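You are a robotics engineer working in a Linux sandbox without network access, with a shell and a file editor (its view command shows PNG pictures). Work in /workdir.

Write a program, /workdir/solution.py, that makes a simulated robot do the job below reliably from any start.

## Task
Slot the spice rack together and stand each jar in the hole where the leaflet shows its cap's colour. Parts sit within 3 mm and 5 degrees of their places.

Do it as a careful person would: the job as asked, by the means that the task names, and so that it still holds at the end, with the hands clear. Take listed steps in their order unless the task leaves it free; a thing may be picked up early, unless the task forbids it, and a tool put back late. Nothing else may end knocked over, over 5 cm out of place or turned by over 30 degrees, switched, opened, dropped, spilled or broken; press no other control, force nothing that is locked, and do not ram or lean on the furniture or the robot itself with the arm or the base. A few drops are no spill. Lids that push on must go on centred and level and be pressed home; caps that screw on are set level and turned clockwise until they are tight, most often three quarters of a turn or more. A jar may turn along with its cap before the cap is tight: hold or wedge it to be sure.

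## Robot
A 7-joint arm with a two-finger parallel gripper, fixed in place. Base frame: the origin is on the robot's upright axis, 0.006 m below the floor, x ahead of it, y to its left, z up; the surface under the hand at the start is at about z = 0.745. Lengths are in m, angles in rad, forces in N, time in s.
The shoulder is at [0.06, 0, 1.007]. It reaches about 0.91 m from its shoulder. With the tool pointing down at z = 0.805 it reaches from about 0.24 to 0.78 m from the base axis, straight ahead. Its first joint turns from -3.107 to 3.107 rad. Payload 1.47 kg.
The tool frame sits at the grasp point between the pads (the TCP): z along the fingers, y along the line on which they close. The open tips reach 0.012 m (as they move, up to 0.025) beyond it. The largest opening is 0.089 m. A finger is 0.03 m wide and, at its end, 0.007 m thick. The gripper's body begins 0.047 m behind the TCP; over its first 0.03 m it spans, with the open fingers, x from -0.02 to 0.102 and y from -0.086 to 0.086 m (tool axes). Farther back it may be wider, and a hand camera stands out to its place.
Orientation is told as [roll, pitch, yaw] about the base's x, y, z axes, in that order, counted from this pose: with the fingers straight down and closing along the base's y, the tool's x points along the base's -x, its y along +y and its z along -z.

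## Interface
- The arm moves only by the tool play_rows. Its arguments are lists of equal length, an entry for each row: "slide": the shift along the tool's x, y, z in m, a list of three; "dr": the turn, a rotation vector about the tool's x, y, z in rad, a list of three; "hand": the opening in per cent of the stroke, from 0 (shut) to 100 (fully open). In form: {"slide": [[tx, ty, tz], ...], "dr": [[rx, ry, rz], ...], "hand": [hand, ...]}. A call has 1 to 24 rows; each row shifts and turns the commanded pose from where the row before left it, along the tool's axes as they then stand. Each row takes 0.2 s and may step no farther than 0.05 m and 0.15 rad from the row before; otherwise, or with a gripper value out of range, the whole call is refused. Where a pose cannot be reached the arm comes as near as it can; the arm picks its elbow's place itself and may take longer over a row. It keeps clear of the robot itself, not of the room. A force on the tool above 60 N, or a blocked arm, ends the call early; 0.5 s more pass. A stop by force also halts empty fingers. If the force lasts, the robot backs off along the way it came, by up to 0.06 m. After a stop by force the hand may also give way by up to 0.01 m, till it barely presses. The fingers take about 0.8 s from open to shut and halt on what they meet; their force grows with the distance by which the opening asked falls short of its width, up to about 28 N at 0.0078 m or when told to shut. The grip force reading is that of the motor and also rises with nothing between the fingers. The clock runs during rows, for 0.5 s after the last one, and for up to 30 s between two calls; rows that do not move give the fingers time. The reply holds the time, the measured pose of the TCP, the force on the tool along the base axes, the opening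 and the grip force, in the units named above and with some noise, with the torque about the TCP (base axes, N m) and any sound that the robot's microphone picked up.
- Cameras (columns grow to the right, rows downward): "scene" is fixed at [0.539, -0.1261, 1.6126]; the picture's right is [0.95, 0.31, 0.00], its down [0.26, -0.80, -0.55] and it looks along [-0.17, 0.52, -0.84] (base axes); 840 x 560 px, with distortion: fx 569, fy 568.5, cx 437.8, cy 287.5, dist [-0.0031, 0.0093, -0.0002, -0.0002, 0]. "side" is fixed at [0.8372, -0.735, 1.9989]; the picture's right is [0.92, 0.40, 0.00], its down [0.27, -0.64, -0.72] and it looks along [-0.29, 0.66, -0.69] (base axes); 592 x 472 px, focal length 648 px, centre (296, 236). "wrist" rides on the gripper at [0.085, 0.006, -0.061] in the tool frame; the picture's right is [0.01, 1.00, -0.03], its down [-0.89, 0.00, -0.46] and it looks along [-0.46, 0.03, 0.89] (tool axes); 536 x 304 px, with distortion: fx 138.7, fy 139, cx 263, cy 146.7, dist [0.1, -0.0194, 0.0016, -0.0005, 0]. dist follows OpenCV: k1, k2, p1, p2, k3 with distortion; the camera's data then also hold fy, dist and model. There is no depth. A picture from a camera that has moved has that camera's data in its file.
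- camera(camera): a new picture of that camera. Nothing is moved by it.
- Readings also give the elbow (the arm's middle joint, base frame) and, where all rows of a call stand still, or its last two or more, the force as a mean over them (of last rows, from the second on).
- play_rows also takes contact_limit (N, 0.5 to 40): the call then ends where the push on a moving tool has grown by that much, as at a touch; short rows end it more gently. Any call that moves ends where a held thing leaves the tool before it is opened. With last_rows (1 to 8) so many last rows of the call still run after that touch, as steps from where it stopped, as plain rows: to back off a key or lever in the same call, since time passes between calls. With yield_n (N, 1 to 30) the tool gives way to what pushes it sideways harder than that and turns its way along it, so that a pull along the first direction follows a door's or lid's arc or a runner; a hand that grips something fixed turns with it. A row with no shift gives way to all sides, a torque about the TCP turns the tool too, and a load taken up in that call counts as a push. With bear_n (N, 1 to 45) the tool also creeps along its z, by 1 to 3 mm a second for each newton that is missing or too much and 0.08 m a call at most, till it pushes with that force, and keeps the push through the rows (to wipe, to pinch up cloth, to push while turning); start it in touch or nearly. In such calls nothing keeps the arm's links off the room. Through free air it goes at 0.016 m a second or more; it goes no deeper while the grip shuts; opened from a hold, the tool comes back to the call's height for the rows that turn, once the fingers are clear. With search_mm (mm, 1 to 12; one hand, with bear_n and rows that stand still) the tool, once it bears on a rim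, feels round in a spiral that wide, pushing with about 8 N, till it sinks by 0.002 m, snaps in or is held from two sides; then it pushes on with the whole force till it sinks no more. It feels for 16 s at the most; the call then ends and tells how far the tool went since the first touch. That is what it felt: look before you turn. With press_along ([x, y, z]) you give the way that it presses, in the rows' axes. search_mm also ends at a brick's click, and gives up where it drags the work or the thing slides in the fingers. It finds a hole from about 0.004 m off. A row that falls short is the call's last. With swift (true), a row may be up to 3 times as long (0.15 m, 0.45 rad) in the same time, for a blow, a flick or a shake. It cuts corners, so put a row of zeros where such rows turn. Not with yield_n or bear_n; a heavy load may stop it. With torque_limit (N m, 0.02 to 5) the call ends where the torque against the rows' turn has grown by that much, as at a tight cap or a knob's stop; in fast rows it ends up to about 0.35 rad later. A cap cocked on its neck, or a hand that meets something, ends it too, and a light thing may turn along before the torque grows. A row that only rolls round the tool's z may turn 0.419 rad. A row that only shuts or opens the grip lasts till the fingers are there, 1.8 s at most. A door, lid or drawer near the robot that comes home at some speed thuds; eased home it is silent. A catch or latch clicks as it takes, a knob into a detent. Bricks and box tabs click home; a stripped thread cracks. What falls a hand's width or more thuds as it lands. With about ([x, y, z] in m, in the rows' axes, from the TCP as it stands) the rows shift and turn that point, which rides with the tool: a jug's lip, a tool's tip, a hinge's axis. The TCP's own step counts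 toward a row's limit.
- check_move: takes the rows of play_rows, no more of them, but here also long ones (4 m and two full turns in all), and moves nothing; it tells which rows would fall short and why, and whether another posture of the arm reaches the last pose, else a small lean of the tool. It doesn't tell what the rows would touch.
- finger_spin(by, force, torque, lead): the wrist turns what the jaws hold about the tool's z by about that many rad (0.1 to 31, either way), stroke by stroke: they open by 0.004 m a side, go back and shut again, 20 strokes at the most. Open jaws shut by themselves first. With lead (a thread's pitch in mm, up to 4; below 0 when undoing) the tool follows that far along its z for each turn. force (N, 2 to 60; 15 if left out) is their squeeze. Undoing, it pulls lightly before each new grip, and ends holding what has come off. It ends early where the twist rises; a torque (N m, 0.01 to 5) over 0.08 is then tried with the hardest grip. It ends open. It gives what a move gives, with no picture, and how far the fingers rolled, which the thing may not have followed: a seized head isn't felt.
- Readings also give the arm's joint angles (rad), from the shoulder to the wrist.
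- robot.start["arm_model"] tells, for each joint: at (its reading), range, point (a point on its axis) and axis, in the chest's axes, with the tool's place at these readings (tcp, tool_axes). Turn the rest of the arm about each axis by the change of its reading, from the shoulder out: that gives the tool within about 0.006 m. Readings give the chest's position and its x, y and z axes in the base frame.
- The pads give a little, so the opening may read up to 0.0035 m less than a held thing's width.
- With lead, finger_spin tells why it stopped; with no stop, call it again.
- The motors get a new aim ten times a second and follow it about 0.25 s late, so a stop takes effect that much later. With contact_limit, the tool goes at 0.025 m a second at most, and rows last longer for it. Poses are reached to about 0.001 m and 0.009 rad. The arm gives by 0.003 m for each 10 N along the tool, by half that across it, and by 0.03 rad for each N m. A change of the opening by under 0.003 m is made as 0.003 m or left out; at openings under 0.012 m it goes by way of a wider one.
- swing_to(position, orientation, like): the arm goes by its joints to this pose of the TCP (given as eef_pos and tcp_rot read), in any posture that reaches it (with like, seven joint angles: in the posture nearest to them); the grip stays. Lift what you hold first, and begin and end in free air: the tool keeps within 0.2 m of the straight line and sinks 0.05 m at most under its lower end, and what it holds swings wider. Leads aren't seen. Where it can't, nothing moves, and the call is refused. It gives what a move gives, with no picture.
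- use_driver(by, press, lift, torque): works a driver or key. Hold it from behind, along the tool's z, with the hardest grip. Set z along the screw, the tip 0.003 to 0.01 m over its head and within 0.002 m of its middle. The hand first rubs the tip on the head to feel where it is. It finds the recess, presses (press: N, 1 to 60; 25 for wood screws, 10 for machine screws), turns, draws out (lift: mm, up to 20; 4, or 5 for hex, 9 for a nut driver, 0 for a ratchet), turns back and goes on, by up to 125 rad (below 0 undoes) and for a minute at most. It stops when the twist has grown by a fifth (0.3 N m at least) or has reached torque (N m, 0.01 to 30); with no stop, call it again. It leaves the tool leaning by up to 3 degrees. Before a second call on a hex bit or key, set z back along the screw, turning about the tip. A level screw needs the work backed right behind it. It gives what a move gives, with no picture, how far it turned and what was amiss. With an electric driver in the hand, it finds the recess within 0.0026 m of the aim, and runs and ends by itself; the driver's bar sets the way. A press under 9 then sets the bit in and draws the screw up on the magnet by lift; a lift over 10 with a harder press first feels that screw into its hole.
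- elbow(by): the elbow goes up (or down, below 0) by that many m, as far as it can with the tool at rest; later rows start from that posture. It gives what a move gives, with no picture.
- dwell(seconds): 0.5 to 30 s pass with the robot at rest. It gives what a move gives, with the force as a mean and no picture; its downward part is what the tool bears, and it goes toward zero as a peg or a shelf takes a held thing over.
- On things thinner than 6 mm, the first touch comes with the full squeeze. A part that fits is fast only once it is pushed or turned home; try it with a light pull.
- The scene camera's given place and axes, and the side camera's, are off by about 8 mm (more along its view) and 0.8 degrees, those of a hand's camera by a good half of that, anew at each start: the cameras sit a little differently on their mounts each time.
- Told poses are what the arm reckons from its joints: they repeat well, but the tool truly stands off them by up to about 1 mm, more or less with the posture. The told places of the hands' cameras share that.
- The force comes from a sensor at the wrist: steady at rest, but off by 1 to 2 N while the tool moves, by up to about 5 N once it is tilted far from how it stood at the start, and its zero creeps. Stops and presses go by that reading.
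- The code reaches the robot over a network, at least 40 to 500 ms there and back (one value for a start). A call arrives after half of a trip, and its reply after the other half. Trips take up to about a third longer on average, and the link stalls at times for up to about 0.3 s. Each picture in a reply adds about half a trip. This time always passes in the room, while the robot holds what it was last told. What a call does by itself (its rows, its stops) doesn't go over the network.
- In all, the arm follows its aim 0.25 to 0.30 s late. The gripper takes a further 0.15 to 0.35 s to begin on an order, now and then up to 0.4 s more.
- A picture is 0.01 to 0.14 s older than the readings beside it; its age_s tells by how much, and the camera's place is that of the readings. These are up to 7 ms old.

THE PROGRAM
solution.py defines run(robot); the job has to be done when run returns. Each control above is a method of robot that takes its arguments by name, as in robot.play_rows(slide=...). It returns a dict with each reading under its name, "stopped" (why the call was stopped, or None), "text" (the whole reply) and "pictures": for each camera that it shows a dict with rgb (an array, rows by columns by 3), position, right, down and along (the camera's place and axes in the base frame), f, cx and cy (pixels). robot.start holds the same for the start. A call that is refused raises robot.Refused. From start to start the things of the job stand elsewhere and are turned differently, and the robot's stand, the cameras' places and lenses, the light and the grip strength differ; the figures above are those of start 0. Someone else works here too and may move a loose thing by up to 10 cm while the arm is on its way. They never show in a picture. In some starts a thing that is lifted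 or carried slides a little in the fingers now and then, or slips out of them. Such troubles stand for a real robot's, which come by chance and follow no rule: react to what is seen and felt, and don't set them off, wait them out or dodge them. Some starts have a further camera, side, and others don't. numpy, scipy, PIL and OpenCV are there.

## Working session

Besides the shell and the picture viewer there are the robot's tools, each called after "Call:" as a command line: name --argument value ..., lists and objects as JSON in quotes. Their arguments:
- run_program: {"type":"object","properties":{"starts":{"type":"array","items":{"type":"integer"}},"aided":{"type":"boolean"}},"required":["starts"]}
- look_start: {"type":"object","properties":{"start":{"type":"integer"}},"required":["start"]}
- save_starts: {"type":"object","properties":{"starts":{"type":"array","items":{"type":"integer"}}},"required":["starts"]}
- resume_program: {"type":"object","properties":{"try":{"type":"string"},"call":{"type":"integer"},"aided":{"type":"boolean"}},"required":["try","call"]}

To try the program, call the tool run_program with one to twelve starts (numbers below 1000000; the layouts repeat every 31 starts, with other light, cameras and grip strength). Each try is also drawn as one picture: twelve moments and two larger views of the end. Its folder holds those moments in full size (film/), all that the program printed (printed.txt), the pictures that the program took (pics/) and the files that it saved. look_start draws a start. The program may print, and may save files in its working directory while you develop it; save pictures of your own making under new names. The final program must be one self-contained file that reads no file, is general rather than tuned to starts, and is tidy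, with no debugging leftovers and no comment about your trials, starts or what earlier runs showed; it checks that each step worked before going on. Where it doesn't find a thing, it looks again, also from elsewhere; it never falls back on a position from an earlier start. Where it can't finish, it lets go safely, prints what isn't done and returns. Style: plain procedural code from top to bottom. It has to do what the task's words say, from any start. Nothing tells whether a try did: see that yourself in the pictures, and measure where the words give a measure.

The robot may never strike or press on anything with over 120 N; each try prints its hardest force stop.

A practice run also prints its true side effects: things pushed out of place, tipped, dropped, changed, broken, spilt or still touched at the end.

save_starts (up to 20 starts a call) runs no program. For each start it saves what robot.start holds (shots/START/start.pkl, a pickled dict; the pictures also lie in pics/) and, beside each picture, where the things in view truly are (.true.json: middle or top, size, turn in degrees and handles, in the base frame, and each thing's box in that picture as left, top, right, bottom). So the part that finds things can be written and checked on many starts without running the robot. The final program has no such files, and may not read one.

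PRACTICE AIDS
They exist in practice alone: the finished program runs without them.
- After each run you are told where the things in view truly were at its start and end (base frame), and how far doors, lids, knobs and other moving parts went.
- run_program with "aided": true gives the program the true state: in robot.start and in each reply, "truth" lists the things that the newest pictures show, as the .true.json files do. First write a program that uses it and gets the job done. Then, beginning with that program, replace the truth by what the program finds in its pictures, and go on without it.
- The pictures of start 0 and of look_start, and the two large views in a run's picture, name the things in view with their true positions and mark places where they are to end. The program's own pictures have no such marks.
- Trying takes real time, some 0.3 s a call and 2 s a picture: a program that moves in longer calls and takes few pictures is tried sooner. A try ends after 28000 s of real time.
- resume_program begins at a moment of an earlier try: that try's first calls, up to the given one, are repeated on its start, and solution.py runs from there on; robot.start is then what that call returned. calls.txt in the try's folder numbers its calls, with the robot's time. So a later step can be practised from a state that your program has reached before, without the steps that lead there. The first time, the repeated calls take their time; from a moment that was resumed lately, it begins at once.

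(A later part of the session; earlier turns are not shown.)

```bash
cd /workdir && ls && wc -l src/*.py && cat build.sh && cat src/c_search.py
```

```text
ba.py
build.sh
cal0.pkl
cal1.0.pkl
cal2.2.pkl
crop.py
dev.py
ed.py
ev.sh
exp
final_046.py
harness.py
lint.py
meas.py
mont.py
o1.txt
pick_shots.py
pics
pk.py
runs
shots
show.py
solution.py
src
start0
summ.py
t_a.py
t_b.py
t_cal.py
t_dim.py
t_dims.py
t_fallen.py
t_grip.py
t_grip2.py
t_held.py
t_leaf.py
t_lean.py
t_lean2.py
t_lean3.py
t_moved.py
t_pecks.py
t_pk2.py
t_plan.py
t_q.py
t_q1.py
t_q10.py
t_q11.py
t_q2.py
t_q3.py
t_q4.py
t_q5.py
t_q6.py
t_q7.py
t_q8.py
t_q9.py
t_search.py
t_sim.py
t_slips.py
t_survey.py
t_swing.py
t_view.py
t_x.py
v
  289 src/a_shapes.py
  296 src/b_vision.py
  300 src/c_search.py
  363 src/d_motion.py
  639 src/e_task.py
 1887 total
#!/bin/bash
# build.sh final | build.sh dev [LAST] [TRY STEP]
cd /workdir
if [ "$1" = final ]; then cat src/*.py | grep -v '^ *trace(' > solution.py
else
cat src/*.py harness.py > solution.py
echo "LAST = ${2:-99}" >> solution.py; echo "FAULTS = ${FAULTS:-dict()}" >> solution.py
if [ -n "$3" ]; then echo "RESUME = ('$3', $4)" >> solution.py
python3 -c "import pickle;print('resume at call',pickle.load(open('runs/$3/step%02d.pkl'%$4,'rb'))[1])"
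else echo "RESUME = None" >> solution.py; fi
fi
python3 -c "import solution"; rm -rf __pycache__


# ---------------------------------------------------------------- colours
# A tone is a hue and its spread in degrees, a saturation, and a brightness against the table's.

CAPS = {"red": (-1, 9, 0.6, 0.9), "orange": (25, 9, 0.62, 1.15), "yellow": (57, 9, 0.68, 1.1),
        "green": (132, 20, 0.45, 0.75), "teal": (193, 10, 0.6, 0.9), "blue": (224, 9, 0.63, 1.0),
        "purple": (260, 11, 0.53, 0.85), "pink": (320, 18, 0.3, 1.1), "brown": (20, 12, 0.4, 0.55),
        "black": (0, 1000, 0.13, 0.35)}
TONES = {"dark wood": (26, 10, 0.42, 0.72), "light wood": (38, 9, 0.42, 0.72), **CAPS}


def tone_misfit(colours, tone):
    """How far a grid of colours lies from a tone, in squared spreads."""
    hue, saturation, value = cv2.split(cv2.cvtColor(np.asarray(colours, np.float32), cv2.COLOR_RGB2HSV))
    return (((hue - tone[0] + 180) % 360 - 180) ** 2 / tone[1] ** 2
            + ((saturation - tone[2]) / 0.17) ** 2 + (np.log(value / tone[3]) / 0.4) ** 2)


def coloured_points(kind):
    """Points on a thing's skin that bear its colour, in its own millimetres."""
    half = SHAPES[kind]["half"][2]
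    if kind == "jar":
        layers = [(circle(0, 0, 14), half), (circle(0, 0, JAR_RADIUS), half - CAP_HEIGHT / 2)]
    else:
        layers = [(SHAPES[kind]["inner"][::7], z) for z in (-half, half)]
    return np.vstack([np.c_[points, np.full(len(points), z)] for points, z in layers])


def colours_of(w, shots, thing):
    """The colours that the pictures show on a board or a cap; white if they show none of it."""
    points = outward(thing["pose"], coloured_points(thing["kind"]) * w["mm"])
    return np.vstack([colours_at(w, shot, points[in_sight(w, shot, thing, points)]) for shot in shots] + [np.ones(3)])


# ---------------------------------------------------------------- searching the table

CELL = 0.003
UPRIGHT_MAP, TONE_MAP = 16, 17

# The merits at which a thing counts as still there, and as plainly found.
ENOUGH = {"foot": 0.55, "holder": 0.45, "shelf": 0.4, "side": 0.35, "riser": 0.4, "jar": 0.4, "plan": 0.6}
PLAIN = {"foot": 0.72, "holder": 0.6, "shelf": 0.55, "side": 0.47, "riser": 0.55, "jar": 0.62}

# The attitudes in which a thing can rest, with the height of its middle over the table; the usual one comes first.
ASLANT = [turn([angle * DEG, 0, 0]) for angle in (16, 35, 62, 118, 145, 164)]
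RESTS = {"foot": [(FLAT, FOOT_HEIGHT / 2)],
         "holder": [(FLAT, TRAY + BATTEN + BOARD / 2), (FLAT, BOARD)],
         "shelf": [(FLAT, TRAY + BATTEN + BOARD / 2), (FLAT, BOARD)],
         "side": [(lean, TRAY + lean[2, 1] * SIDE_HEIGHT / 2) for lean in [ON_EDGE, FLAT, FACE_DOWN] + ASLANT],
         "riser": [(lean, TRAY + lean[2, 1] * RISER_HEIGHT / 2) for lean in [ON_EDGE, FLAT] + ASLANT[:3]],
         "jar": [(FLAT, (TRAY + JAR_HEIGHT) / 2), (ON_EDGE, TRAY / 2 + JAR_RADIUS)],
         "plan": [(LEANING, PLAN_HEIGHT)]}


def clear_of_robot(w, shot):
    """A quarter-size mask of where the robot does not block a picture."""
    if "clear" not in shot:
        rows, columns = np.mgrid[:shot["image"].shape[0]:4, :shot["image"].shape[1]:4]
        far = camera_pose(w, shot)[:3, 3] + 1.5 * sight_lines(w, shot, np.c_[columns.ravel(), rows.ravel()])
        shot["clear"] = cv2.erode(1 - behind_robot(w, shot, far).reshape(rows.shape).astype(np.float32), None)
    return shot["clear"]


def layer_maps(w, shots, grid, tone):
    """What the pictures together show on a level grid: level edges of 16 directions, upright edges, a tone."""
    level, upright, toned, count = 0, 0, 0, 0.15 * len(shots)
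    for shot in shots:
        pixels = project(w, shot, grid)
        seen = cv2.erode(in_picture(shot, pixels) * sample(clear_of_robot(w, shot), pixels / 4), None)
        colours = sample(cv2.GaussianBlur(shot["image"], (0, 0), 0.8), pixels)
        channels = cv2.transform(colours, TO_EDGE_CHANNELS)
        runs = (cv2.Sobel(channels, -1, 0, 1) - 1j * cv2.Sobel(channels, -1, 1, 0)) ** 2
        runs = seen * runs.sum(2) / (np.abs(runs).sum(2) + 0.06)
        away = (grid - camera_pose(w, shot)[:3, 3]) @ [1, 1j, 0]
        level = level + runs
        upright = upright + (runs * np.conj(away) / (away + 1e-9)).real
        toned = toned + 2 * seen * np.exp(-tone_misfit(colours, tone) / 4)
        count = count + seen
    maps = [(level * np.exp(-1j * k * np.pi / 8)).real for k in range(16)] + [upright, toned]
    maps = [(summed / count).astype(np.float32) for summed in maps]
    return [edges - 0.7 * cv2.GaussianBlur(edges, (0, 0), 4) for edges in maps[:-1]] + maps[-1:]


def template(w, kind, attitude):
    """A thing's telltale points about its middle, the directions of its edges there, and the maps they belong in."""
    shape = SHAPES[kind]
    if kind == "jar":
        edges, tangents = jar_edges(attitude[2] * 1e4 + 0.1)[:2]
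        core = np.c_[circle(0, 0, 6), np.full(32, (JAR_HEIGHT - CAP_HEIGHT) / 2)]
    else:
        edges = np.c_[shape["rim"], np.full(len(shape["rim"]), attitude[2, 2] * shape["half"][2])]
        tangents = np.cross(UP, np.c_[shape["normals"], np.zeros(len(edges))])
        core = coloured_points(kind) * [1, 1, 0]
    edges, tangents, core = edges @ attitude.T, tangents @ attitude.T, core @ attitude.T
    steep = np.abs(tangents[:, 2])
    use = np.flatnonzero(((steep < 0.3) | (steep > 0.85)) & (edges[:, 2] > -25))
    use = use[::1 + len(use) // 100]
    core = core[np.linspace(0, len(core) - 1, len(use) // 2).astype(int)]
    return (np.vstack([edges[use], core]) * w["mm"], np.r_[bearing(tangents[use].T), np.zeros(len(core))],
            np.r_[UPRIGHT_MAP * (steep[use] > 0.85), np.full(len(core), TONE_MAP)])


def likely_poses(w, shots, thing, attitude, middle, span):
    """Poses of one attitude, level with a middle and within a span of it, ranked by how well a thing matches."""
    points, runs, fixed_maps = template(w, thing["kind"], attitude)
    spacing = np.where(fixed_maps, 0.016, 0.002)
    layers = np.round(np.round(points[:, 2] / spacing) * spacing, 3)
    border = int(np.linalg.norm(points[:, :2], axis=1).max() / CELL) + 1
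    line = np.arange(-border - span // CELL, border + span // CELL + 1) * CELL
    grid = middle + np.stack(np.meshgrid(line, line, 0.0), -1)[:, :, 0]
    maps = {z: layer_maps(w, shots, grid + z * UP, TONES[thing["tone"]]) for z in set(layers)}
    size = len(line) - 2 * border
    best, best_yaw = np.full((size, size), -np.inf, np.float32), np.zeros((size, size))
    for yaw in np.arange(0, 2 * np.pi, 1.6 / border):
        cells = border + np.round(points @ turn(yaw * UP).T / CELL).astype(int)
        numbers = np.where(fixed_maps, fixed_maps, np.round((runs + yaw) * 16 / np.pi).astype(int) % 16)
        score = np.zeros_like(best)
        for (x, y, _), z, number in zip(cells, layers, numbers):
            score += maps[z][number][y:y + size, x:x + size]
        best_yaw[score > best] = yaw
        best = np.maximum(best, score)
    peaks = sorted(map(tuple, np.argwhere(best == ndimage.maximum_filter(best, 7))), key=lambda peak: -best[peak])
    return [frame(grid[y + border, x + border], turn(best_yaw[y, x] * UP) @ attitude) for y, x in peaks[:80]]


def overlaps(w, thing, pose):
    """Whether a thing at this pose would share its room with one that is known."""
    shape = SHAPES[thing["kind"]]
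    flat = shape["inner"]
    points = outward(pose, np.vstack([np.c_[flat, np.full(len(flat), z * shape["half"][2])]
                                      for z in (-0.5, 0, 0.5)]) * w["mm"])
    return any(np.mean(distance_to(w, other, points) < 0) > 0.08
               for other in w["things"] if other is not thing and other["pose"] is not None)


def shows_holes(w, shots, board):
    """Whether a board that has just been fitted fits about as well with a holder's round holes."""
    as_fitted = dict(board)
    board["kind"] = "holder"
    fit(w, shots, [([board], RESTING)], (2, 1))
    support = board["support"]
    board.update(as_fitted)
    return support > 0.8 * board["support"]


def cap_contrast(w, shots, jar):
    """How much more a lying jar's neck differs in colour from its cap than from its base."""
    rings = [outward(jar["pose"], np.c_[circle(0, 0, JAR_RADIUS), np.full(32, z)] * w["mm"]) for z in (33, 19, -34)]
    on_top = rings[1][:, 2] > rings[1][:, 2].mean() + 0.008
    gains = [0.0]
    for shot in shots:
        seen = on_top & np.all([in_sight(w, shot, jar, ring) for ring in rings], 0)
        cap, neck, base = [np.log(colours_at(w, shot, ring[seen])) for ring in rings]
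        gains += list(np.linalg.norm(neck - cap, axis=1) - np.linalg.norm(neck - base, axis=1))
    return np.median(gains)


def has_fallen(thing):
    """Whether a thing that should stand has tipped over."""
    usual = RESTS[thing["kind"]][0][0]
    return abs(abs(thing["pose"][2, 2]) - usual[2, 2]) > 0.5


def merit(w, shots, thing):
    """How well a thing that has just been fitted is borne out by its edges and, away from glare, by its colour."""
    if thing["kind"] == "shelf" and thing["home"] is None and shows_holes(w, shots, thing):
        return 0.0
    doubt = np.percentile(tone_misfit([colours_of(w, shots, thing)], TONES[thing["tone"]]), 30) / 30
    if has_fallen(thing):
        if thing["kind"] == "jar":
            doubt += np.clip(-0.05 - cap_contrast(w, shots, thing), 0, 0.2)
        else:
            doubt += min(0.05 + 12 * len(shots) / (thing["shown"] + 1), 0.5)
    return thing["support"] * np.exp(-doubt)


def best_match(w, shots, thing, poses, stiffness):
    """Fit a thing from each of several poses; gives the best merit and its pose."""
    trials = [(0, None)]
    for pose in poses:
        thing["pose"] = pose
        fit(w, shots, [([thing], stiffness)], (6, 4, 2, 1))
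        if not overlaps(w, thing, thing["pose"]):
            trials.append((merit(w, shots, thing), thing["pose"]))
    thing["pose"] = None
    trace("match", thing["name"], len(trials) - 1, np.argmax([t[0] for t in trials]), np.round(sorted(t[0] for t in trials)[::-1][:6], 2))
    return max(trials, key=lambda trial: trial[0])


def in_the_open(w, place):
    """Whether a place lies neither at the robot's base nor behind the leaflet's face."""
    if w["leaflet"]["pose"] is not None:
        x, _, z = inward(w["leaflet"]["pose"], place)
        if abs(x) < SHAPES["leaflet"]["half"][0] * w["mm"] and z < 0:
            return False
    return np.hypot(place[0], place[1]) > 0.2


def match_at_rest(w, shots, thing, rest, lift, middle, span, count):
    """The best merit and pose among some likely places of a thing that rests in one way, on something so high."""
    attitude, height = rest
    middle = np.r_[middle[:2], w["table"] + (height + lift) * w["mm"]]
    poses = likely_poses(w, shots, thing, attitude, middle, span)
    poses = [pose for pose in poses if in_the_open(w, pose[:3, 3]) and not overlaps(w, thing, pose)][:count]
    if thing["kind"] == "jar" and attitude is ON_EDGE:
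        poses = [pose @ frame(z * UP, way) for pose in poses for way in (FLAT, FACE_DOWN) for z in (-0.01, 0, 0.01)]
    return best_match(w, shots, thing, poses, RESTING if rest is RESTS[thing["kind"]][0] else TUMBLED)


def search(w, shots, things, middle, span, least_demand):
    """Find those of the things whose places are unknown, the plain cases first."""
    for demand, rests, lifts, count in [(1, 1, [0], 3), (1, None, [0, 15], 6), (least_demand, None, [0, 8, 20], 16)]:
        for thing in things:
            if thing["pose"] is None:
                matches = [match_at_rest(w, shots, thing, rest, lift, middle, span, count)
                           for rest in RESTS[thing["kind"]][:rests] for lift in lifts]
                found, pose = max(matches, key=lambda match: match[0])
                thing["pose"] = pose if found > demand * PLAIN[thing["kind"]] else None
        sort_out_caps(w, shots, [thing for thing in things if thing["kind"] == "jar"])


def sort_out_caps(w, shots, jars):
    """Share out the places found among the jars so that the caps' colours agree best."""
    found = [jar for jar in jars if jar["pose"] is not None]
    if found:
        colours = [[np.median(colours_of(w, shots, jar), axis=0) for jar in found]]
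        poses = [jar["pose"] for jar in found]
        pairs = dict(zip(*linear_sum_assignment([tone_misfit(colours, TONES[jar["tone"]])[0] for jar in jars])))
        for i, jar in enumerate(jars):
            jar["pose"] = poses[pairs[i]] if i in pairs else None


def view_middle(w, shot):
    """The point at the table's height on which a camera is aimed."""
    camera = camera_pose(w, shot)
    return camera[:3, 3] + camera[:3, 2] * (w["table"] - camera[2, 3]) / camera[2, 2]


def spot_foot(w, shot):
    """The pose at which one picture alone shows the rack's foot, and the kit's scale with it; None if it does not."""
    foot = dict(w["foot"])
    alone = dict(w, things=[foot])
    middle = view_middle(w, shot) + FOOT_HEIGHT / 2 * MM * UP
    span = 0.35 * np.linalg.norm(middle - shot["told"][:3, 3])
    trials = []
    for scale in np.linspace(0.85, 1.15, 10):
        alone["mm"] = scale * MM
        poses = likely_poses(alone, [shot], foot, FLAT, middle, span)
        trials.append(best_match(alone, [shot], foot, poses[:2], RESTING) + (alone["mm"],))
    found, pose, scale = max(trials, key=lambda trial: trial[0])
    trace("spot", "foot", [found])
    return (pose, scale) if found > ENOUGH["foot"] else None


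def calibrate(w, shots):
    """Fit the foot, the kit's scale and the cameras' mounts to pictures of the foot from all round."""
    spots = [(shot, spot_foot(w, shot)) for shot in shots]
    spots = [(shot, *spot) for shot, spot in spots if spot]
    agreeing = max(([spot for spot in spots if apart(spot[1], pose) < 0.05 and spot[1][:3, 0] @ pose[:3, 0] > 0.99]
                    for _, pose, _ in spots), key=len, default=[])
    if len(agreeing) < 5:
        return False
    foot = w["foot"]
    foot["pose"], w["mm"] = agreeing[0][1], np.median([scale for _, _, scale in agreeing])
    for shot, pose, scale in agreeing:
        seen = inverse(camera_pose(w, shot)) @ pose
        seen[:3, 3] *= w["mm"] / scale
        shot["drift"] = inverse(camera_pose(w, shot)) @ foot["pose"] @ inverse(seen)
    shots = [shot for shot, _, _ in agreeing]
    fit(w, shots, [([foot], leeway([20] * 3, [0.02, 0.02, 5]))], (4, 4, 3, 2, 1.5), CAMERAS, True)
    w["table"] = foot["pose"][2, 3] - FOOT_HEIGHT / 2 * w["mm"]
    trace("cal", "agree", [len(agreeing) / 100, foot["support"]])
    return foot["support"] > ENOUGH["foot"]


def read_leaflet(w, shots):
    """Find the leaflet's plan; gives the cap's colour for each hole, or None if it cannot be read for sure."""
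    plan = dict(kind="plan", name="plan", tone="light wood", pose=None)
    paper = dict(w, mm=MM, things=w["things"] + [plan])
    middle = np.r_[w["foot"]["pose"][:2, 3], w["table"] + PLAN_HEIGHT * MM]
    poses = [pose for pose in likely_poses(paper, shots, plan, LEANING, middle, 0.45)
             if all(distance_to(w, thing, pose[:3, 3]) > 0.03 for thing in w["things"]
                    if thing["pose"] is not None and thing["kind"] != "jar")]
    found, plan["pose"] = best_match(paper, shots, plan, poses[:5], RESTING)
    if found < ENOUGH["plan"]:
        return None
    fit(paper, shots, [([plan], TUMBLED)], (3, 2, 1.5, 1), scale=True)
    w["leaflet"]["pose"] = plan["pose"] @ frame(PLAN_TO_MIDDLE * paper["mm"])
    colours = []
    for spots in [circle(*dot, 4) for dot in DOTS] + [oblong(0, 0, 142, 60)]:
        points = outward(plan["pose"], np.c_[spots, np.ones(len(spots))] * paper["mm"])
        seen = np.vstack([colours_at(w, shot, points[in_sight(paper, shot, plan, points)]) for shot in shots])
        if len(seen) < 2 * len(spots):
            return None
        colours.append(np.median(seen, axis=0))
    dots = 1.5 * np.array(colours[:-1]) / colours[-1]  # against the paper; print is duller than the caps
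    misfits = np.array([tone_misfit([dots], tone)[0] for tone in CAPS.values()]).T
    holes, caps = linear_sum_assignment(misfits)
    return [list(CAPS)[cap] for cap in caps] if misfits[holes, caps].max() < 9 else None
```

```bash
cd /workdir && cat src/e_task.py
```

```text
# ---------------------------------------------------------------- choosing a grasp

AMPLE = 0.005
RELEASE = 0.005
HEADINGS = np.arange(12) * np.pi / 6

# The ways to pinch each thing, the best first: its attitude before the hand, its width between the jaws, the place
# in its own frame, and the fingers' pitch. The last of each are for a thing that has fallen over.
BY_THE_EDGES = [(FLAT, 54, (x, 0, z), pitch) for z, pitch, places in [
    (2, 0, (26, 0, -26, 45, -45)), (5.2, 15, (26, 0, -26, -45)), (8.3, 0, (26, 0, -26, 45, -45)),
    (8, 30, (0, -26, -60)), (2, 0, (-65,)), (9.8, 45, (0, -26, -60))] for x in places]
GRASPS = {
    "side": [(turn(yaw * UP) @ ON_EDGE, BOARD, place, pitch)
             for place, pitches in [((27, 20, 0), (0, 20, -20, 35)), ((-25, -18, 0), (0, 15))]
             for pitch in pitches for yaw in (0, np.pi)]
    + [(face @ turn(way * np.pi / 2 * UP), 40, (ROW_Y, 26, 0), way * pitch)
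       for pitch in (30, 45, 0) for face in (FLAT, FACE_DOWN) for way in (1, -1)]
    + [(face @ turn(yaw * UP), FRONT_SHOULDER + TAB, (-ROW_Y, -26, 0), 0)
       for face in (FLAT, FACE_DOWN) for yaw in (0, np.pi)],
    "riser": [(ON_EDGE, BOARD, (x, 12, 0), pitch) for pitch in (0, 20, -20, 45) for x in (26, 0, -26)]
    + [(FLAT, RISER_HEIGHT, (x, 0, 0), pitch) for x, pitch in [
        (-90, 0), (90, 0), (-40, 0), (40, 0), (-90, 58), (-90, 45), (-50, 58), (-90, 25), (0, 25), (0, -20)]],
    "shelf": BY_THE_EDGES,
    "holder": BY_THE_EDGES,
    "jar": [(FLAT, 2 * CAP_RADIUS, (x, 0, z), pitch) for x, z, pitch in [
        (0, 18, 0), (0, 36, 0), (0, 39, 0), (0, 31, 20), (0, 31, -20), (0, 31, 35), (0, 31, 45), (4, 15, -45),
        (4, 15, -30), (-2, 15, 65), (0, 31, 55), (-6, 31, 45), (-8, 31, 49), (0, 0, -90), (0, 0, 90), (2, 0, -65),
        (-2, 0, 115)]],
}

# How a thing may be put down on its way, to be gripped anew: its attitude, and whether it stands in a slot.
STOPS = {"side": [(ON_EDGE, True), (FLAT, False), (FACE_DOWN, False), (ON_EDGE, False)],
         "riser": [(ON_EDGE, False), (ON_END, True), (FLAT, False)],
         "shelf": [(FLAT, False)], "holder": [(FLAT, False)], "jar": [(FLAT, False), (ON_EDGE, False)]}


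def twins(kind):
    """The turns after which a thing looks the same."""
    if kind == "jar":
        return [frame(axes=turn(angle * DEG * UP)) for angle in range(0, 360, 10)]
    half_turns = [] if kind == "side" else np.eye(3) * np.pi
    return [np.eye(4)] + [frame(axes=turn(vector)) for vector in half_turns]


def nearest_twin(kind, pose, like):
    """The pose, turned without changing its looks so as to lie as nearly like another as it can."""
    if kind == "jar":
        axes = pose[:3, :3].T @ like[:3, :3]
        return pose @ frame(axes=turn(np.arctan2(axes[1, 0] - axes[0, 1], axes[0, 0] + axes[1, 1]) * UP))
    return max((pose @ twin for twin in twins(kind)), key=lambda twin: np.sum(twin[:3, :3] * like[:3, :3]))


def is_near(thing, pose, shift, swing):
    """Whether a thing, as last seen, is within so many millimetres and degrees of a pose."""
    off = rotvec(thing["pose"] @ inverse(nearest_twin(thing["kind"], pose, thing["pose"])))
    return apart(thing["pose"], pose) < shift * MM and np.linalg.norm(off) < swing * DEG


def grasp_styles(w, kind):
    """Ways to hold a thing, the best first: its pose in the tool frame, and its width between the jaws."""
    styles = []
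    for attitude, width, place, pitch in GRASPS[kind]:
        pose, width = frame(axes=attitude) @ frame(-w["mm"] * np.array(place)), width * w["mm"]
        tool = frame(axes=facing(0, pitch * DEG)) @ frame((0.01 - tip_reach(width)) * UP)
        if kind in UPRIGHTS:  # upright fingers stay off a fallen board's ground; leaning ones need room below it
            lowest = height_range(w, kind, pose)[0] + (0.8 - 0.16 * abs(pitch)) * MM
            tool = shifted(tool, max(lowest - outward(tool, hand_points(width))[:, 2].min(), 0) * UP)
        styles.append((inverse(tool) @ pose, width))
    return styles


def height_range(w, kind, pose):
    heights = outward(pose, surface_points(w, kind))[:, 2]
    return heights.min(), heights.max()


def way_up(tool):
    """The steepest way along the pads, so long that it gains one metre of height."""
    way = UP - tool[2, 1] * tool[:3, 1]
    return way / way[2]


def best_hold(w, thing, poses, style, slack):
    """Of the tool poses that hold a thing in one style at one of some poses, a roomy one: (room, tool pose).

    An earlier pose is preferred unless a later one gives clearly more room.
    """
    grip, width = style
    things, hand = obstacles(w, thing), np.vstack([hand_points(width), hand_points(min(width + slack, WIDEST))])
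    best, roll_cost = (-1.0, None), 0.01 if thing["kind"] == "jar" else 0
    for pose in poses:
        floor = min(height_range(w, thing["kind"], pose)[0], w["table"] + TRAY * w["mm"])
        to_beat = best[0] + 0.0015 * (best[0] > 0)
        for tool in sorted(pose @ twins(thing["kind"]) @ inverse(grip), key=lambda tool: -tool[:2, 0] @ tool[:2, 3]):
            cost = 0.0002 * wrap(bearing(tool[:, 0]) - bearing(tool[:, 3])) ** 2 + roll_cost * abs(tool[2, 1])
            if tool[2, 2] > 0.1 or abs(tool[2, 1]) > 0.75 or to_beat > 0.012 - cost:
                continue
            if all(at_ease(at) and links_clear(w, things, at) for at in (tool, shifted(tool, 0.06 * way_up(tool)))):
                points = outward(tool, hand)
                gap = min(room(w, things, points), room(w, things, points + 0.02 * way_up(tool)),
                          3 * (points[:, 2].min() - floor), 0.012) - cost
                if gap > to_beat:
                    best, to_beat = (gap, tool), gap
        if best[0] > AMPLE:
            break
    return best


def ways_to_leave(w, thing, goals, least_room):
    """The styles of grasp that can leave a thing at one of some poses: (rank, style, room, tool pose)."""
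    ways = [(rank, style, *best_hold(w, thing, goals, style, RELEASE))
            for rank, style in enumerate(grasp_styles(w, thing["kind"]))]
    return [way for way in ways if way[2] > least_room]


def choose_grasp(w, thing, pose, ways, least_room):
    """How best to take a thing from a pose so as to leave it in one of some ways; None if it cannot be done."""
    best, best_worth = None, -1.0
    for rank, style, gap_there, leave in ways:
        for slack in [0.008] if thing["kind"] in UPRIGHTS and style[1] > 0.01 else [0.02, 0.008]:
            cost = 0.0004 * rank + 0.002 * thing["tried"].count(rank) - 0.02 * slack
            if min(1.5 * gap_there, AMPLE) - cost > best_worth:
                gap, take = best_hold(w, thing, [pose], style, slack)
                worth = min(gap, 1.5 * gap_there, AMPLE) - cost
                if gap > least_room and worth > best_worth:
                    best = dict(thing=thing, rank=rank, grip=style[0], width=style[1], slack=slack,
                                take=take, leave=leave, gap=gap, worth=worth)
                    best_worth = worth
                    trace("note", best, there=gap_there)
    return best


def resting_poses(w, thing, attitude, in_slot):
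    """Poses of one attitude in which a thing can be left for a while.

    An upright board goes on the foot or lies across a flat board; other things go where a flat board lay.
    """
    kind, spots, things = thing["kind"], w["beds"], obstacles(w, thing)
    yaws = [0, np.pi] if in_slot else HEADINGS
    if kind in UPRIGHTS:
        spots = [home_pose(w, frame([x, y, FOOT_HEIGHT / 2 - in_slot * SLOT_DEPTH]))
                 for y in ([RISER_Y] if in_slot else [0, -42, 42]) for x in (0, -45, 45)]
        spots += flat_spots(w, BOARD / 2) if abs(attitude[2, 2]) > 0.9 else []
        things = [other for other in things if other is not w["foot"]]
    elif attitude is FLAT:
        yaws = [0]
    points = surface_points(w, kind) @ attitude.T
    balanced = frame(-np.r_[points.mean(0)[:2], points[:, 2].min()], attitude)
    poses = [spot @ frame(axes=turn(yaw * UP)) @ balanced for spot in spots for yaw in yaws]
    return [pose for pose in poses if room(w, things, outward(pose, surface_points(w, kind)) + 0.007 * UP) > 0.006]


def plan_move(w, thing, goal):
    """How to bring a thing to a goal, or else to a stop where it can be gripped anew; None if there is no way."""
    ways = ways_to_leave(w, thing, [goal], -0.001)
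    plan = choose_grasp(w, thing, thing["pose"], ways, 0)
    for stop in STOPS[thing["kind"]]:
        if plan is None:
            onward = [choose_grasp(w, thing, pose, ways, 0) for pose in resting_poses(w, thing, *stop)
                      if not is_near(thing, pose, 20, 20)]
            onward = sorted(filter(None, onward), key=lambda later: -later["worth"])
            ways += ways_to_leave(w, thing, [later["take"] @ later["grip"] for later in onward], 0)
            plan = choose_grasp(w, thing, thing["pose"], ways, 0)
    plan = plan or choose_grasp(w, thing, thing["pose"], ways, -0.002)  # the fingers will feel their way
    return plan and dict(plan, direct=apart(plan["leave"] @ plan["grip"], goal) < MM)


# ---------------------------------------------------------------- taking and placing

# Where to feel for an opening: all round for a hole, to and fro for a long slot.
ALL_ROUND = [0.36 * MM * np.sqrt(k) * np.array([np.cos(2.4 * k), np.sin(2.4 * k), 0]) for k in range(18)]
TO_AND_FRO = [0.25 * MM * k * (-1) ** k for k in (0, 2, 3, 4, 5, 6, 7, 8, 9)]

# The heights of a load's two ends over a rim, before and after they are lowered.
FIRST_END_IN = np.array([[3, 12], [-5, 4]]) * MM
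SECOND_END_IN = np.array([[-5, 3], [-6, -5]]) * MM
BOTH_ENDS_IN = np.array([[4, 4], [-8, -8]]) * MM


def pick_up(w, plan):
    """Grip a thing and lift it clear, making sure from above and from between the fingers that it is still there."""
    thing, width = plan["thing"], plan["width"]
    kind, name, w["spot"] = thing["kind"], thing["name"], thing["pose"][:3, 3]
    tips = outward(plan["take"], hand_points(width))[:, 2].min()
    w["opening"] = thing["opening"] = min(width + plan["slack"], WIDEST)
    hover = max(height_range(w, kind, thing["pose"])[1] + 0.025, over_jars(w)) - tips
    travel(w, shifted(plan["take"], hover * way_up(plan["take"])))
    shots = look(w)
    if not refit(w, shots, [thing], LEVEL):
        raise RuntimeError(f"the {name} is not where it was")
    for other in loose(w):
        if other["pose"] is not None and apart(other["pose"], thing["pose"]) < 0.25 and is_gone(w, shots, other):
            raise RuntimeError(f"the {other['name']} is not where it was")
    thing["pose"] = thing["taken from"] = nearest_twin(kind, thing["pose"], plan["take"] @ plan["grip"])
    flat_out = kind in UPRIGHTS and has_fallen(thing)
    tool = thing["pose"] @ inverse(plan["grip"])
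    above, below = shifted(tool, (hover - 0.01) * way_up(tool)), shifted(tool, -0.002 * flat_out * way_up(tool))
    if not play(w, straight(w["aim"], above, 0.005) + straight(above, below, 0.005), contact_limit=3):
        on_ledge = tips < w["table"] + (TRAY + BATTEN + 2 * BOARD) * w["mm"]
        trace("touched", np.round((w["aim"] - tool)[:3, 3] / MM, 1))
        if w["aim"][2, 3] > tool[2, 3] + (0.008 if on_ledge else 0.002):
            raise RuntimeError(f"the fingers met something on their way to the {name}")
        rise(w, max(0.7 * (tip_reach(width) - tip_reach(w["opening"])), 0.001))  # the tips advance as they shut
    if not flat_out and is_gone(w, look(w), thing):
        raise RuntimeError(f"the {name} is not between the fingers")
    set_jaws(w, max(width - (0.004 if kind == "jar" else 0.008), 0))
    trace("gripped", w["now"]["gripper_width"], round(width, 4), w["now"]["ft_force"], w["now"]["moment"])
    if not -0.002 < w["now"]["gripper_width"] - width < 0.0035:
        set_jaws(w, max(width, w["now"]["gripper_width"]) + plan["slack"])
        raise RuntimeError(f"the fingers did not close on the {name}")
    w["held"], w["grip"] = thing, inverse(tool_pose(w["now"])) @ thing["pose"]
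    w["grip"][1, 3] = plan["grip"][1, 3]
    rise(w, 0.04)


def drag_worth(w, thing, shift):
    """What dragging a thing promises: room for a grasp, and nothing tall in the way.

    A drag across the thing, towards the middle of the table and on a line not just tried, is preferred.
    """
    pose = shifted(thing["pose"], shift)
    tall = [other for other in obstacles(w, thing) if other["kind"] in ("jar", "side", "leaflet")]
    gaps = [best_hold(w, thing, [pose], style, 0.01)[0] for style in grasp_styles(w, thing["kind"])]
    again = sum(abs(shift @ unit(last)) for last in thing["drags"][-1:])
    return (max(*gaps, -0.01) + 2 * min(room(w, tall, outward(pose, surface_points(w, thing["kind"]))), AMPLE)
            + 0.4 * abs(shift @ pose[:3, 1]) + 0.07 * shift @ unit(w["middle"] - pose[:3, 3]) - 0.4 * again)


def drag_free(w, thing):
    """Draw a thing that lies hemmed in aside with the shut fingertips, then halfway back off whatever it has met."""
    things, points = obstacles(w, thing), outward(thing["pose"], surface_points(w, thing["kind"]))
    w["spot"], depth = points.mean(0), np.ptp(points[:, 2])
    shift = max((0.028 * turn(heading * UP)[0] for heading in HEADINGS), key=lambda shift: drag_worth(w, thing, shift))
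    tools = [frame(w["spot"] + (tip_reach(0) + 0.005) * UP, facing(heading)) for heading in HEADINGS]
    gaps = [min(room(w, things, outward(at, hand_points(0))) if at_ease(at) and links_clear(w, things, at) else -1
                for at in (tool, shifted(tool, shift))) for tool in tools]
    if depth > 0.06 or max(gaps) < -0.003 or len(thing["drags"]) == 3:
        raise RuntimeError(f"there is no way to take hold of the {thing['name']}")
    tool, w["opening"] = tools[np.argmax(gaps)], 0
    travel(w, shifted(tool, (depth / 2 + 0.015) * UP))
    if not creep(w, shifted(tool, -0.01 * UP), 3):
        aside = shifted(w["aim"], shift)
        play(w, straight(w["aim"], aside, 0.0025) + straight(aside, shifted(aside, -shift / 2), 0.0025), bear_n=6)
    trace("dragged", shift, w["now"]["ft_force"], w["now"]["stopped"])
    thing.update(pose=None, tried=[], drags=thing["drags"] + [shift])
    rise(w, 0.1)
    look_round(w)


def measure_grip(w, shots, give, wobble, swings=(0, -6, 6, -13, 13, -21, 21)):
    """The load's pose in the tool frame, as it may have slid in the fingers and swung by some degrees.

    Give and wobble are its leeway along and across the pads, in millimetres and degrees.
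    """
    tool, load = tool_pose(w["now"]), w["held"]
    stiffness = leeway([give, wobble, 4], [wobble, give, 0.7 * wobble], tool[:3, :3])
    guesses = [turned(shifted(load["pose"], -sag * MM * UP), swing * DEG * tool[:3, 1], outward(tool, PAD_DEPTH * UP))
               for swing in swings for sag in range(0, 40, 8)]
    refit(w, shots, [load], stiffness, guesses[1:])
    if give > 1:
        guesses = [shifted(load["pose"], slide * MM * cross(UP, tool[:3, 1])) for slide in range(-24, 25, 6) if slide]
        refit(w, shots, [load], stiffness, guesses)
< truncated lines 265-338 >
...unit(ends[1] - ends[0]), unit(ends[1] + shifts[1] - ends[0] - shifts[0])
    return shifted(turned(pose, np.cross(before, after), ends[1]), shifts[1])


def feel_in(w, goal, ends, trials, heights):
    """Lower the load's two ends from one pair of heights over their goal to another, with a light touch.

    Where it is stopped or swung, it lifts and goes on to the next trial: a pair of sideways offsets for the ends.
    Gives the pair with which it went in, or None.
    """
    for offsets in np.array(trials):
        above, below = [with_ends_shifted(goal, ends, offsets + np.outer(pair, UP)) @ inverse(w["grip"])
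                        for pair in heights]
        if not creep(w, above, 4) and w["aim"][2, 3] > above[2, 3] + 0.002:
            trace("too high", np.round((w["aim"] - above)[:3, 3] / MM, 1))
            break
        went_in = creep(w, below, 1.5)
        trace("peck", went_in, np.round((outward(w["held"]["pose"] @ inverse(goal), ends) - ends) @ w["foot"]["pose"][:3, :3] / MM, 1).tolist(), w["now"]["ft_force"], w["now"]["moment"])
        if not has_swung(w) and went_in:
            return offsets
    return None


def lower_ends(w, goal, reach, axis=0):
    """The way along the load at its goal, and two points that far out on its underside, the camera's side first."""
    way = goal[:3, axis] * np.copysign(1, goal[:3, axis] @ w["aim"][:3, 0])
    middle = np.r_[goal[:2, 3], height_range(w, w["held"]["kind"], goal)[0]]
    return way, middle + np.outer([1, -1], way) * reach * w["mm"]


def side_offset(w, point):
    """How far the rack's side nearest to a point stands or leans off its place there."""
    side = min((part for part in rack(w) if part["kind"] == "side"),
               key=lambda part: np.linalg.norm(part["pose"][:3, 3] - point))
    way = w["foot"]["pose"][:3, 0]
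    return way * (way @ (outward(side["pose"] @ inverse(home_pose(w, side["home"])), point) - point))


def slot_into_foot(w, goal, depths):
    """Dip one end of the held board into its slot, draw it against the slot's end, and lower the other end."""
    axis = np.argmin(np.abs(goal[2, :2]))
    way, ends = lower_ends(w, goal, SHAPES[w["held"]["kind"]]["half"][axis], axis)
    asides = np.outer(TO_AND_FRO, cross(UP, way))
    trials = [[aside - 3 * MM * way] * 2 for aside in asides]
    offsets = feel_in(w, goal, ends, trials, depths[0] + FIRST_END_IN)
    if offsets is None:
        return False
    trials = [offsets + (3.7 + 0.5 * k) * MM * way + np.outer([0, 1], asides[k]) for k in range(5)]
    offsets = feel_in(w, goal, ends, trials, depths[0] + SECOND_END_IN)
    return offsets is not None and press_home(w, with_ends_shifted(goal, ends, offsets))


def slot_onto_sides(w, goal, depths):
    """Slip the held board over the sides' tabs, one end after the other at each depth where it can catch."""
    way, ends = lower_ends(w, goal, SIDE_X)
    leans = np.array([side_offset(w, end + depths[0] * UP) for end in ends])
    offsets = leans[[0, 0]]
    for depth in depths:
        offsets = feel_in(w, goal, ends, [offsets + aside for aside in ALL_ROUND], depth + FIRST_END_IN)
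        if offsets is None:
            return False
        if depth == depths[0]:
            offsets[1] += leans[1] - leans[0]
        trials = [offsets + np.outer([0, 1], aside) for aside in ALL_ROUND]
        offsets = feel_in(w, goal, ends, trials, depth + SECOND_END_IN)
        if offsets is None:
            return False
        offsets -= np.outer(offsets @ way, way)
    return press_home(w, with_ends_shifted(goal, ends, offsets))


def stand_in_hole(w, goal, depths):
    """Stand the held jar in its hole."""
    _, ends = lower_ends(w, goal, JAR_RADIUS)
    offsets = feel_in(w, goal, ends, [[2 * aside] * 2 for aside in ALL_ROUND], depths[0] + BOTH_ENDS_IN)
    return offsets is not None and press_home(w, shifted(goal, offsets[0]))


def press_home(w, goal):
    """Lower the load until it bears; gives whether that is at its goal."""
    for push in (3, 6):
        creep(w, shifted(goal, -0.005 * UP) @ inverse(w["grip"]), push)
        trace("down", np.round((w["held"]["pose"] - goal)[:3, 3] / MM, 1), w["now"]["ft_force"], w["now"]["moment"])
        if w["held"]["pose"][2, 3] < goal[2, 3] + (0.007 if w["held"]["kind"] == "jar" else 0.004):
            return True
    return False


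def draw_rack_near(w):
    """By the board that is held in its slot, draw the foot nearer if the back row is at the end of the reach."""
    start, place = w["aim"], home_pose(w, frame([0, ROW_Y, SIDE_HEIGHT]))[:3, 3] + 0.07 * UP
    spare = FULL_STRETCH - posture(frame(place, facing(0)))[1]
    if spare < 0.004:
        creep(w, shifted(start, (0.012 - spare) * unit((SHOULDER - place) * [1, 1, 0]) + MM * UP), 8)
        trace("drawn near", spare, (w["aim"] - start)[:3, 3], w["now"]["ft_force"])
        for part in rack(w):
            part["pose"] = shifted(part["pose"], (w["aim"] - start)[:3, 3] * [1, 1, 0])


def put_in(w, home, depths, like):
    """Bring the load over its place in the rack, see exactly how both lie, lower it in and let go."""
    load = w["held"]
    lower = {"jar": stand_in_hole, "side": slot_into_foot, "riser": slot_into_foot}.get(load["kind"], slot_onto_sides)
    for gap in (0.03, 0.05, 0.04, 0.035):
        goal = nearest_twin(load["kind"], home_pose(w, home), like)
        shots = carry_to(w, shifted(goal, (depths[0] + gap) * UP))
        if follow_rack(w, shots) and apart(goal, home_pose(w, home)) < 0.01:
            goal = nearest_twin(load["kind"], home_pose(w, home), load["pose"])
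            if lower(w, goal, depths):
                if load["kind"] in UPRIGHTS:
                    draw_rack_near(w)
                let_go(w)
                return
    raise RuntimeError(f"the {load['name']} does not go in")


def in_place(w, thing, home):
    """Whether a thing, as last seen, sits at a place in the rack."""
    trace("sits", w, thing, home)
    shift, swing = (8, 8) if thing["kind"] == "jar" else (3, 4)  # a jar that near can only be in its hole
    return is_near(thing, home_pose(w, home), shift, swing)


def sits_well(w, shots, thing, home):
    """Whether the pictures show a thing at a place in the rack."""
    roll = 0.02 if thing["kind"] in FLAT_BOARDS else 1  # a flat board's roll is set by the shoulders under it
    demand = 0.7 if thing["kind"] == "shelf" else 0.9  # the shelf stands out little against the foot
    stiffness = leeway([1, 1, 2], [roll, 1, 1], w["foot"]["pose"][:3, :3])
    seated = nearest_twin(thing["kind"], home_pose(w, home), thing["pose"])
    return refit(w, shots, [thing], stiffness, [seated], (4, 2, 1.5, 1), demand) and in_place(w, thing, home)


def look_at_rack(w):
    shots = [look_at(w, outward(w["foot"]["pose"], [x, 0, 0.04]), 0, 0.1, 0.21)[0] for x in (-0.1, 0.1)]
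    return shots + look(w, ["scene"])


def measure_leans(w, shots):
    """Set the rack's boards at their places; a side may stand upright there or lean on either wall of its slot."""
    axes = w["foot"]["pose"][:3, :3]
    for part in rack(w)[1:]:
        part["pose"] = home_pose(w, part["home"])
        if part["kind"] == "side":
            pivot = outward(part["pose"], [0, (SLOT_DEPTH - SIDE_HEIGHT) / 2 * w["mm"], 0])
            guesses = [turned(part["pose"], lean * DEG * axes[:, 1], pivot) for lean in (-4, 4)]
            refit(w, shots, [part], leeway([1, 0.2, 0.1], [0.05, 1, 0.2], axes), guesses, (3, 2, 1.5, 1))


def check_placed(w, thing, home):
    """Make sure that a thing that has just been let go sits at its place, and count it to the rack."""
    shots = look(w) if thing["kind"] == "jar" else look_at_rack(w)
    if not (follow_rack(w, shots) and sits_well(w, shots, thing, home)):
        for heading in (-1.4, 1.4):
            shots += look_at(w, thing["pose"][:3, 3], heading, 0, 0.2)
        if not (follow_rack(w, shots) and sits_well(w, shots, thing, home)):
            raise RuntimeError(f"the {thing['name']} does not sit well")
    thing["home"] = home
    if thing["kind"] != "jar":
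        measure_leans(w, shots)


def free_hands(w):
    """Leave whatever is held on a free place, and bring the hand up clear of things."""
    load = w["held"]
    if load is not None:
        poses = [pose for stop in STOPS[load["kind"]] for pose in resting_poses(w, load, *stop)]
        gap, tool = best_hold(w, load, poses, (w["grip"], w["now"]["gripper_width"]), RELEASE)
        set_down(w, tool @ w["grip"] if gap > 0 else load["taken from"])
    azimuth, radius, height, heading = to_polar(w["aim"])[:4]
    try:
        rise(w, max(w["table"] + 0.2 - height, 0.005))
    except RuntimeError:  # a leaning arm may be barred by the robot's own body
        move(w, arc(w["aim"], eased(w, from_polar(azimuth, radius, w["table"] + 0.26, heading))))


# ---------------------------------------------------------------- the job

def open_steps(w):
    """The leaflet's steps that are still open: what goes where on the foot, and how far above that it can catch."""
    floor = FOOT_HEIGHT / 2 - SLOT_DEPTH
    across = turn(np.pi / 2 * UP) @ ON_EDGE
    far = np.copysign(SIDE_X, w["foot"]["pose"][:3, 0] @ (w["middle"] - SHOULDER))
    todo = [("side", frame([x, 0, floor + SIDE_HEIGHT / 2], across), [SLOT_DEPTH]) for x in (far, -far)]
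    todo += [("riser", frame([0, RISER_Y, floor + RISER_HEIGHT / 2], ON_EDGE), [SLOT_DEPTH]),
             ("shelf", frame([0, ROW_Y, floor + SHELF_SHOULDER + BOARD / 2]),
              [SIDE_HEIGHT - SHELF_SHOULDER, BACK_SHOULDER - SHELF_SHOULDER]),
             ("holder", frame([0, -ROW_Y, floor + FRONT_SHOULDER + BOARD / 2]), [TAB]),
             ("holder", frame([0, ROW_Y, floor + BACK_SHOULDER + BOARD / 2]), [TAB])]
    for colour, (x, y) in zip(w["order"], HOLES):
        bottom = floor + SHELF_SHOULDER + BOARD if y > 0 else FOOT_HEIGHT / 2
        rim = floor + (BACK_SHOULDER if y > 0 else FRONT_SHOULDER) + BOARD
        todo.append((f"{colour} jar", frame([x, y, bottom + JAR_HEIGHT / 2]), [rim - bottom]))
    taken = [thing["home"] for thing in w["things"] if thing["home"] is not None]
    return [step for step in todo if all(apart(step[1], home) > 1 for home in taken)]


def attempt(w, name, home, depths):
    """Make one move with a thing of that name towards a place in the rack. Gives whether it now sits there."""
    things = [thing for thing in loose(w) if thing["name"] == name and thing["pose"] is not None]
    if not things:
        raise RuntimeError(f"the {name} is not to be seen")
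    for thing in things:
        if in_place(w, thing, home):
            thing["home"] = home
            return True
    things.sort(key=lambda thing: (has_fallen(thing), np.hypot(*thing["pose"][:2, 3])), reverse=True)
    plans = [plan_move(w, thing, home_pose(w, home)) for thing in things]
    plan = max(filter(None, plans), key=lambda plan: (plan["gap"] > 0) - len(plan["thing"]["tried"]) // 3, default=None)
    thing = plan["thing"] if plan else things[0]
    trace("plan", name, plan)
    if plan is None or has_fallen(thing) and len(thing["tried"]) > 2:
        drag_free(w, thing)
        return False
    thing["tried"].append(plan["rank"])
    pick_up(w, plan)
    thing["tried"] = thing["tried"][-1:]
    if plan["direct"]:
        put_in(w, home, np.array(depths) * w["mm"], plan["leave"] @ plan["grip"])
        check_placed(w, thing, home)
    else:
        set_down(w, plan["leave"] @ plan["grip"])
    return plan["direct"]


def inspect(w):
    """Look the rack over; a jar that is not seen at its place counts as loose again."""
    shots = look_at_rack(w)
    for heading in (-1.4, 1.4):
        shots += look_at(w, outward(w["foot"]["pose"], 0.04 * UP), heading, 0, 0.24)
    if not follow_rack(w, shots):
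        raise RuntimeError("the rack is not where it was")
    measure_leans(w, shots)
    for jar in racked_jars(w):
        if not sits_well(w, shots, jar, jar["home"]) and jar["shown"] > 40:
            print(f"The {jar['name']} does not seem to sit well.")
            jar["home"] = None


def persist(action, w, *details):
    """Try an action up to three times. Gives whether it went through."""
    for _ in range(3):
        try:
            action(w, *details)
            return True
        except (RuntimeError, w["robot"].Refused) as setback:
            print(f"Setback: {setback}.")
            trace("SETBACK", action.__name__, setback)
    return False


def do_step(w, name, home, depths):
    """Bring one thing to its place in the rack, looking round and trying again after any setback."""
    setbacks = []
    for _ in range(12):
        try:
            if attempt(w, name, home, depths):
                return True
        except (RuntimeError, w["robot"].Refused) as setback:
            print(f"Setback: {setback}.")
            trace("SETBACK", setback)
            setbacks.append(str(setback))
            if not persist(free_hands, w) or setbacks.count(str(setback)) == 4:
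                return False
            persist(look_round, w)
            if name in FLAT_BOARDS:
                persist(inspect, w)
    return False


def new_world(robot):
    boards = [("foot", "dark wood"), ("side", "light wood"), ("side", "light wood"), ("riser", "light wood"),
              ("holder", "light wood"), ("holder", "light wood"), ("shelf", "dark wood")]
    things = [dict(kind=kind, name=f"{tone} jar" if kind == "jar" else kind, tone=tone, pose=None, home=None,
                   tried=[], drags=[]) for kind, tone in boards + [("jar", tone) for tone in CAPS]]
    things[0]["home"] = np.eye(4)
    tool = tool_pose(robot.start)
    return dict(robot=robot, now=robot.start, aim=tool, opening=WIDEST, held=None, grip=None, mm=MM, table=0.745,
                sight=robot.start["pictures"]["wrist"]["along"] @ tool[:3, :3], middle=tool[:3, 3],
                eye=np.array(robot.start["pictures"]["scene"]["position"]), spot=tool[:3, 3],
                mount={name: np.eye(4) for name in CAMERAS}, things=things, foot=things[0],
                leaflet=dict(kind="leaflet", pose=None), cabinet=frame(9 * UP), order=None, beds=[])


def run(robot):
    w = new_world(robot)
    if not persist(survey, w):
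        print("Not done: the rack and the jars, as the table could not be made out.")
        return
    for _ in range(2):
        for name, home, depths in open_steps(w):
            if abs(w["now"]["joint angles"][2]) > 0.9 or w["now"]["joint angles"][5] < 0:
                persist(stand_back, w)
            if not do_step(w, name, home, depths) and (w["held"] is not None or "jar" not in name):
                break
        persist(inspect, w)
        if w["held"] is not None or not open_steps(w):
            break
    if not persist(free_hands, w) and w["held"] is not None:
        persist(put_down_here, w)
    persist(stand_back, w)
    left = [name for name, _, _ in open_steps(w)]
    print(f"Not done: {', '.join(left)}." if left else "The rack is built and each jar stands in its hole.")
```

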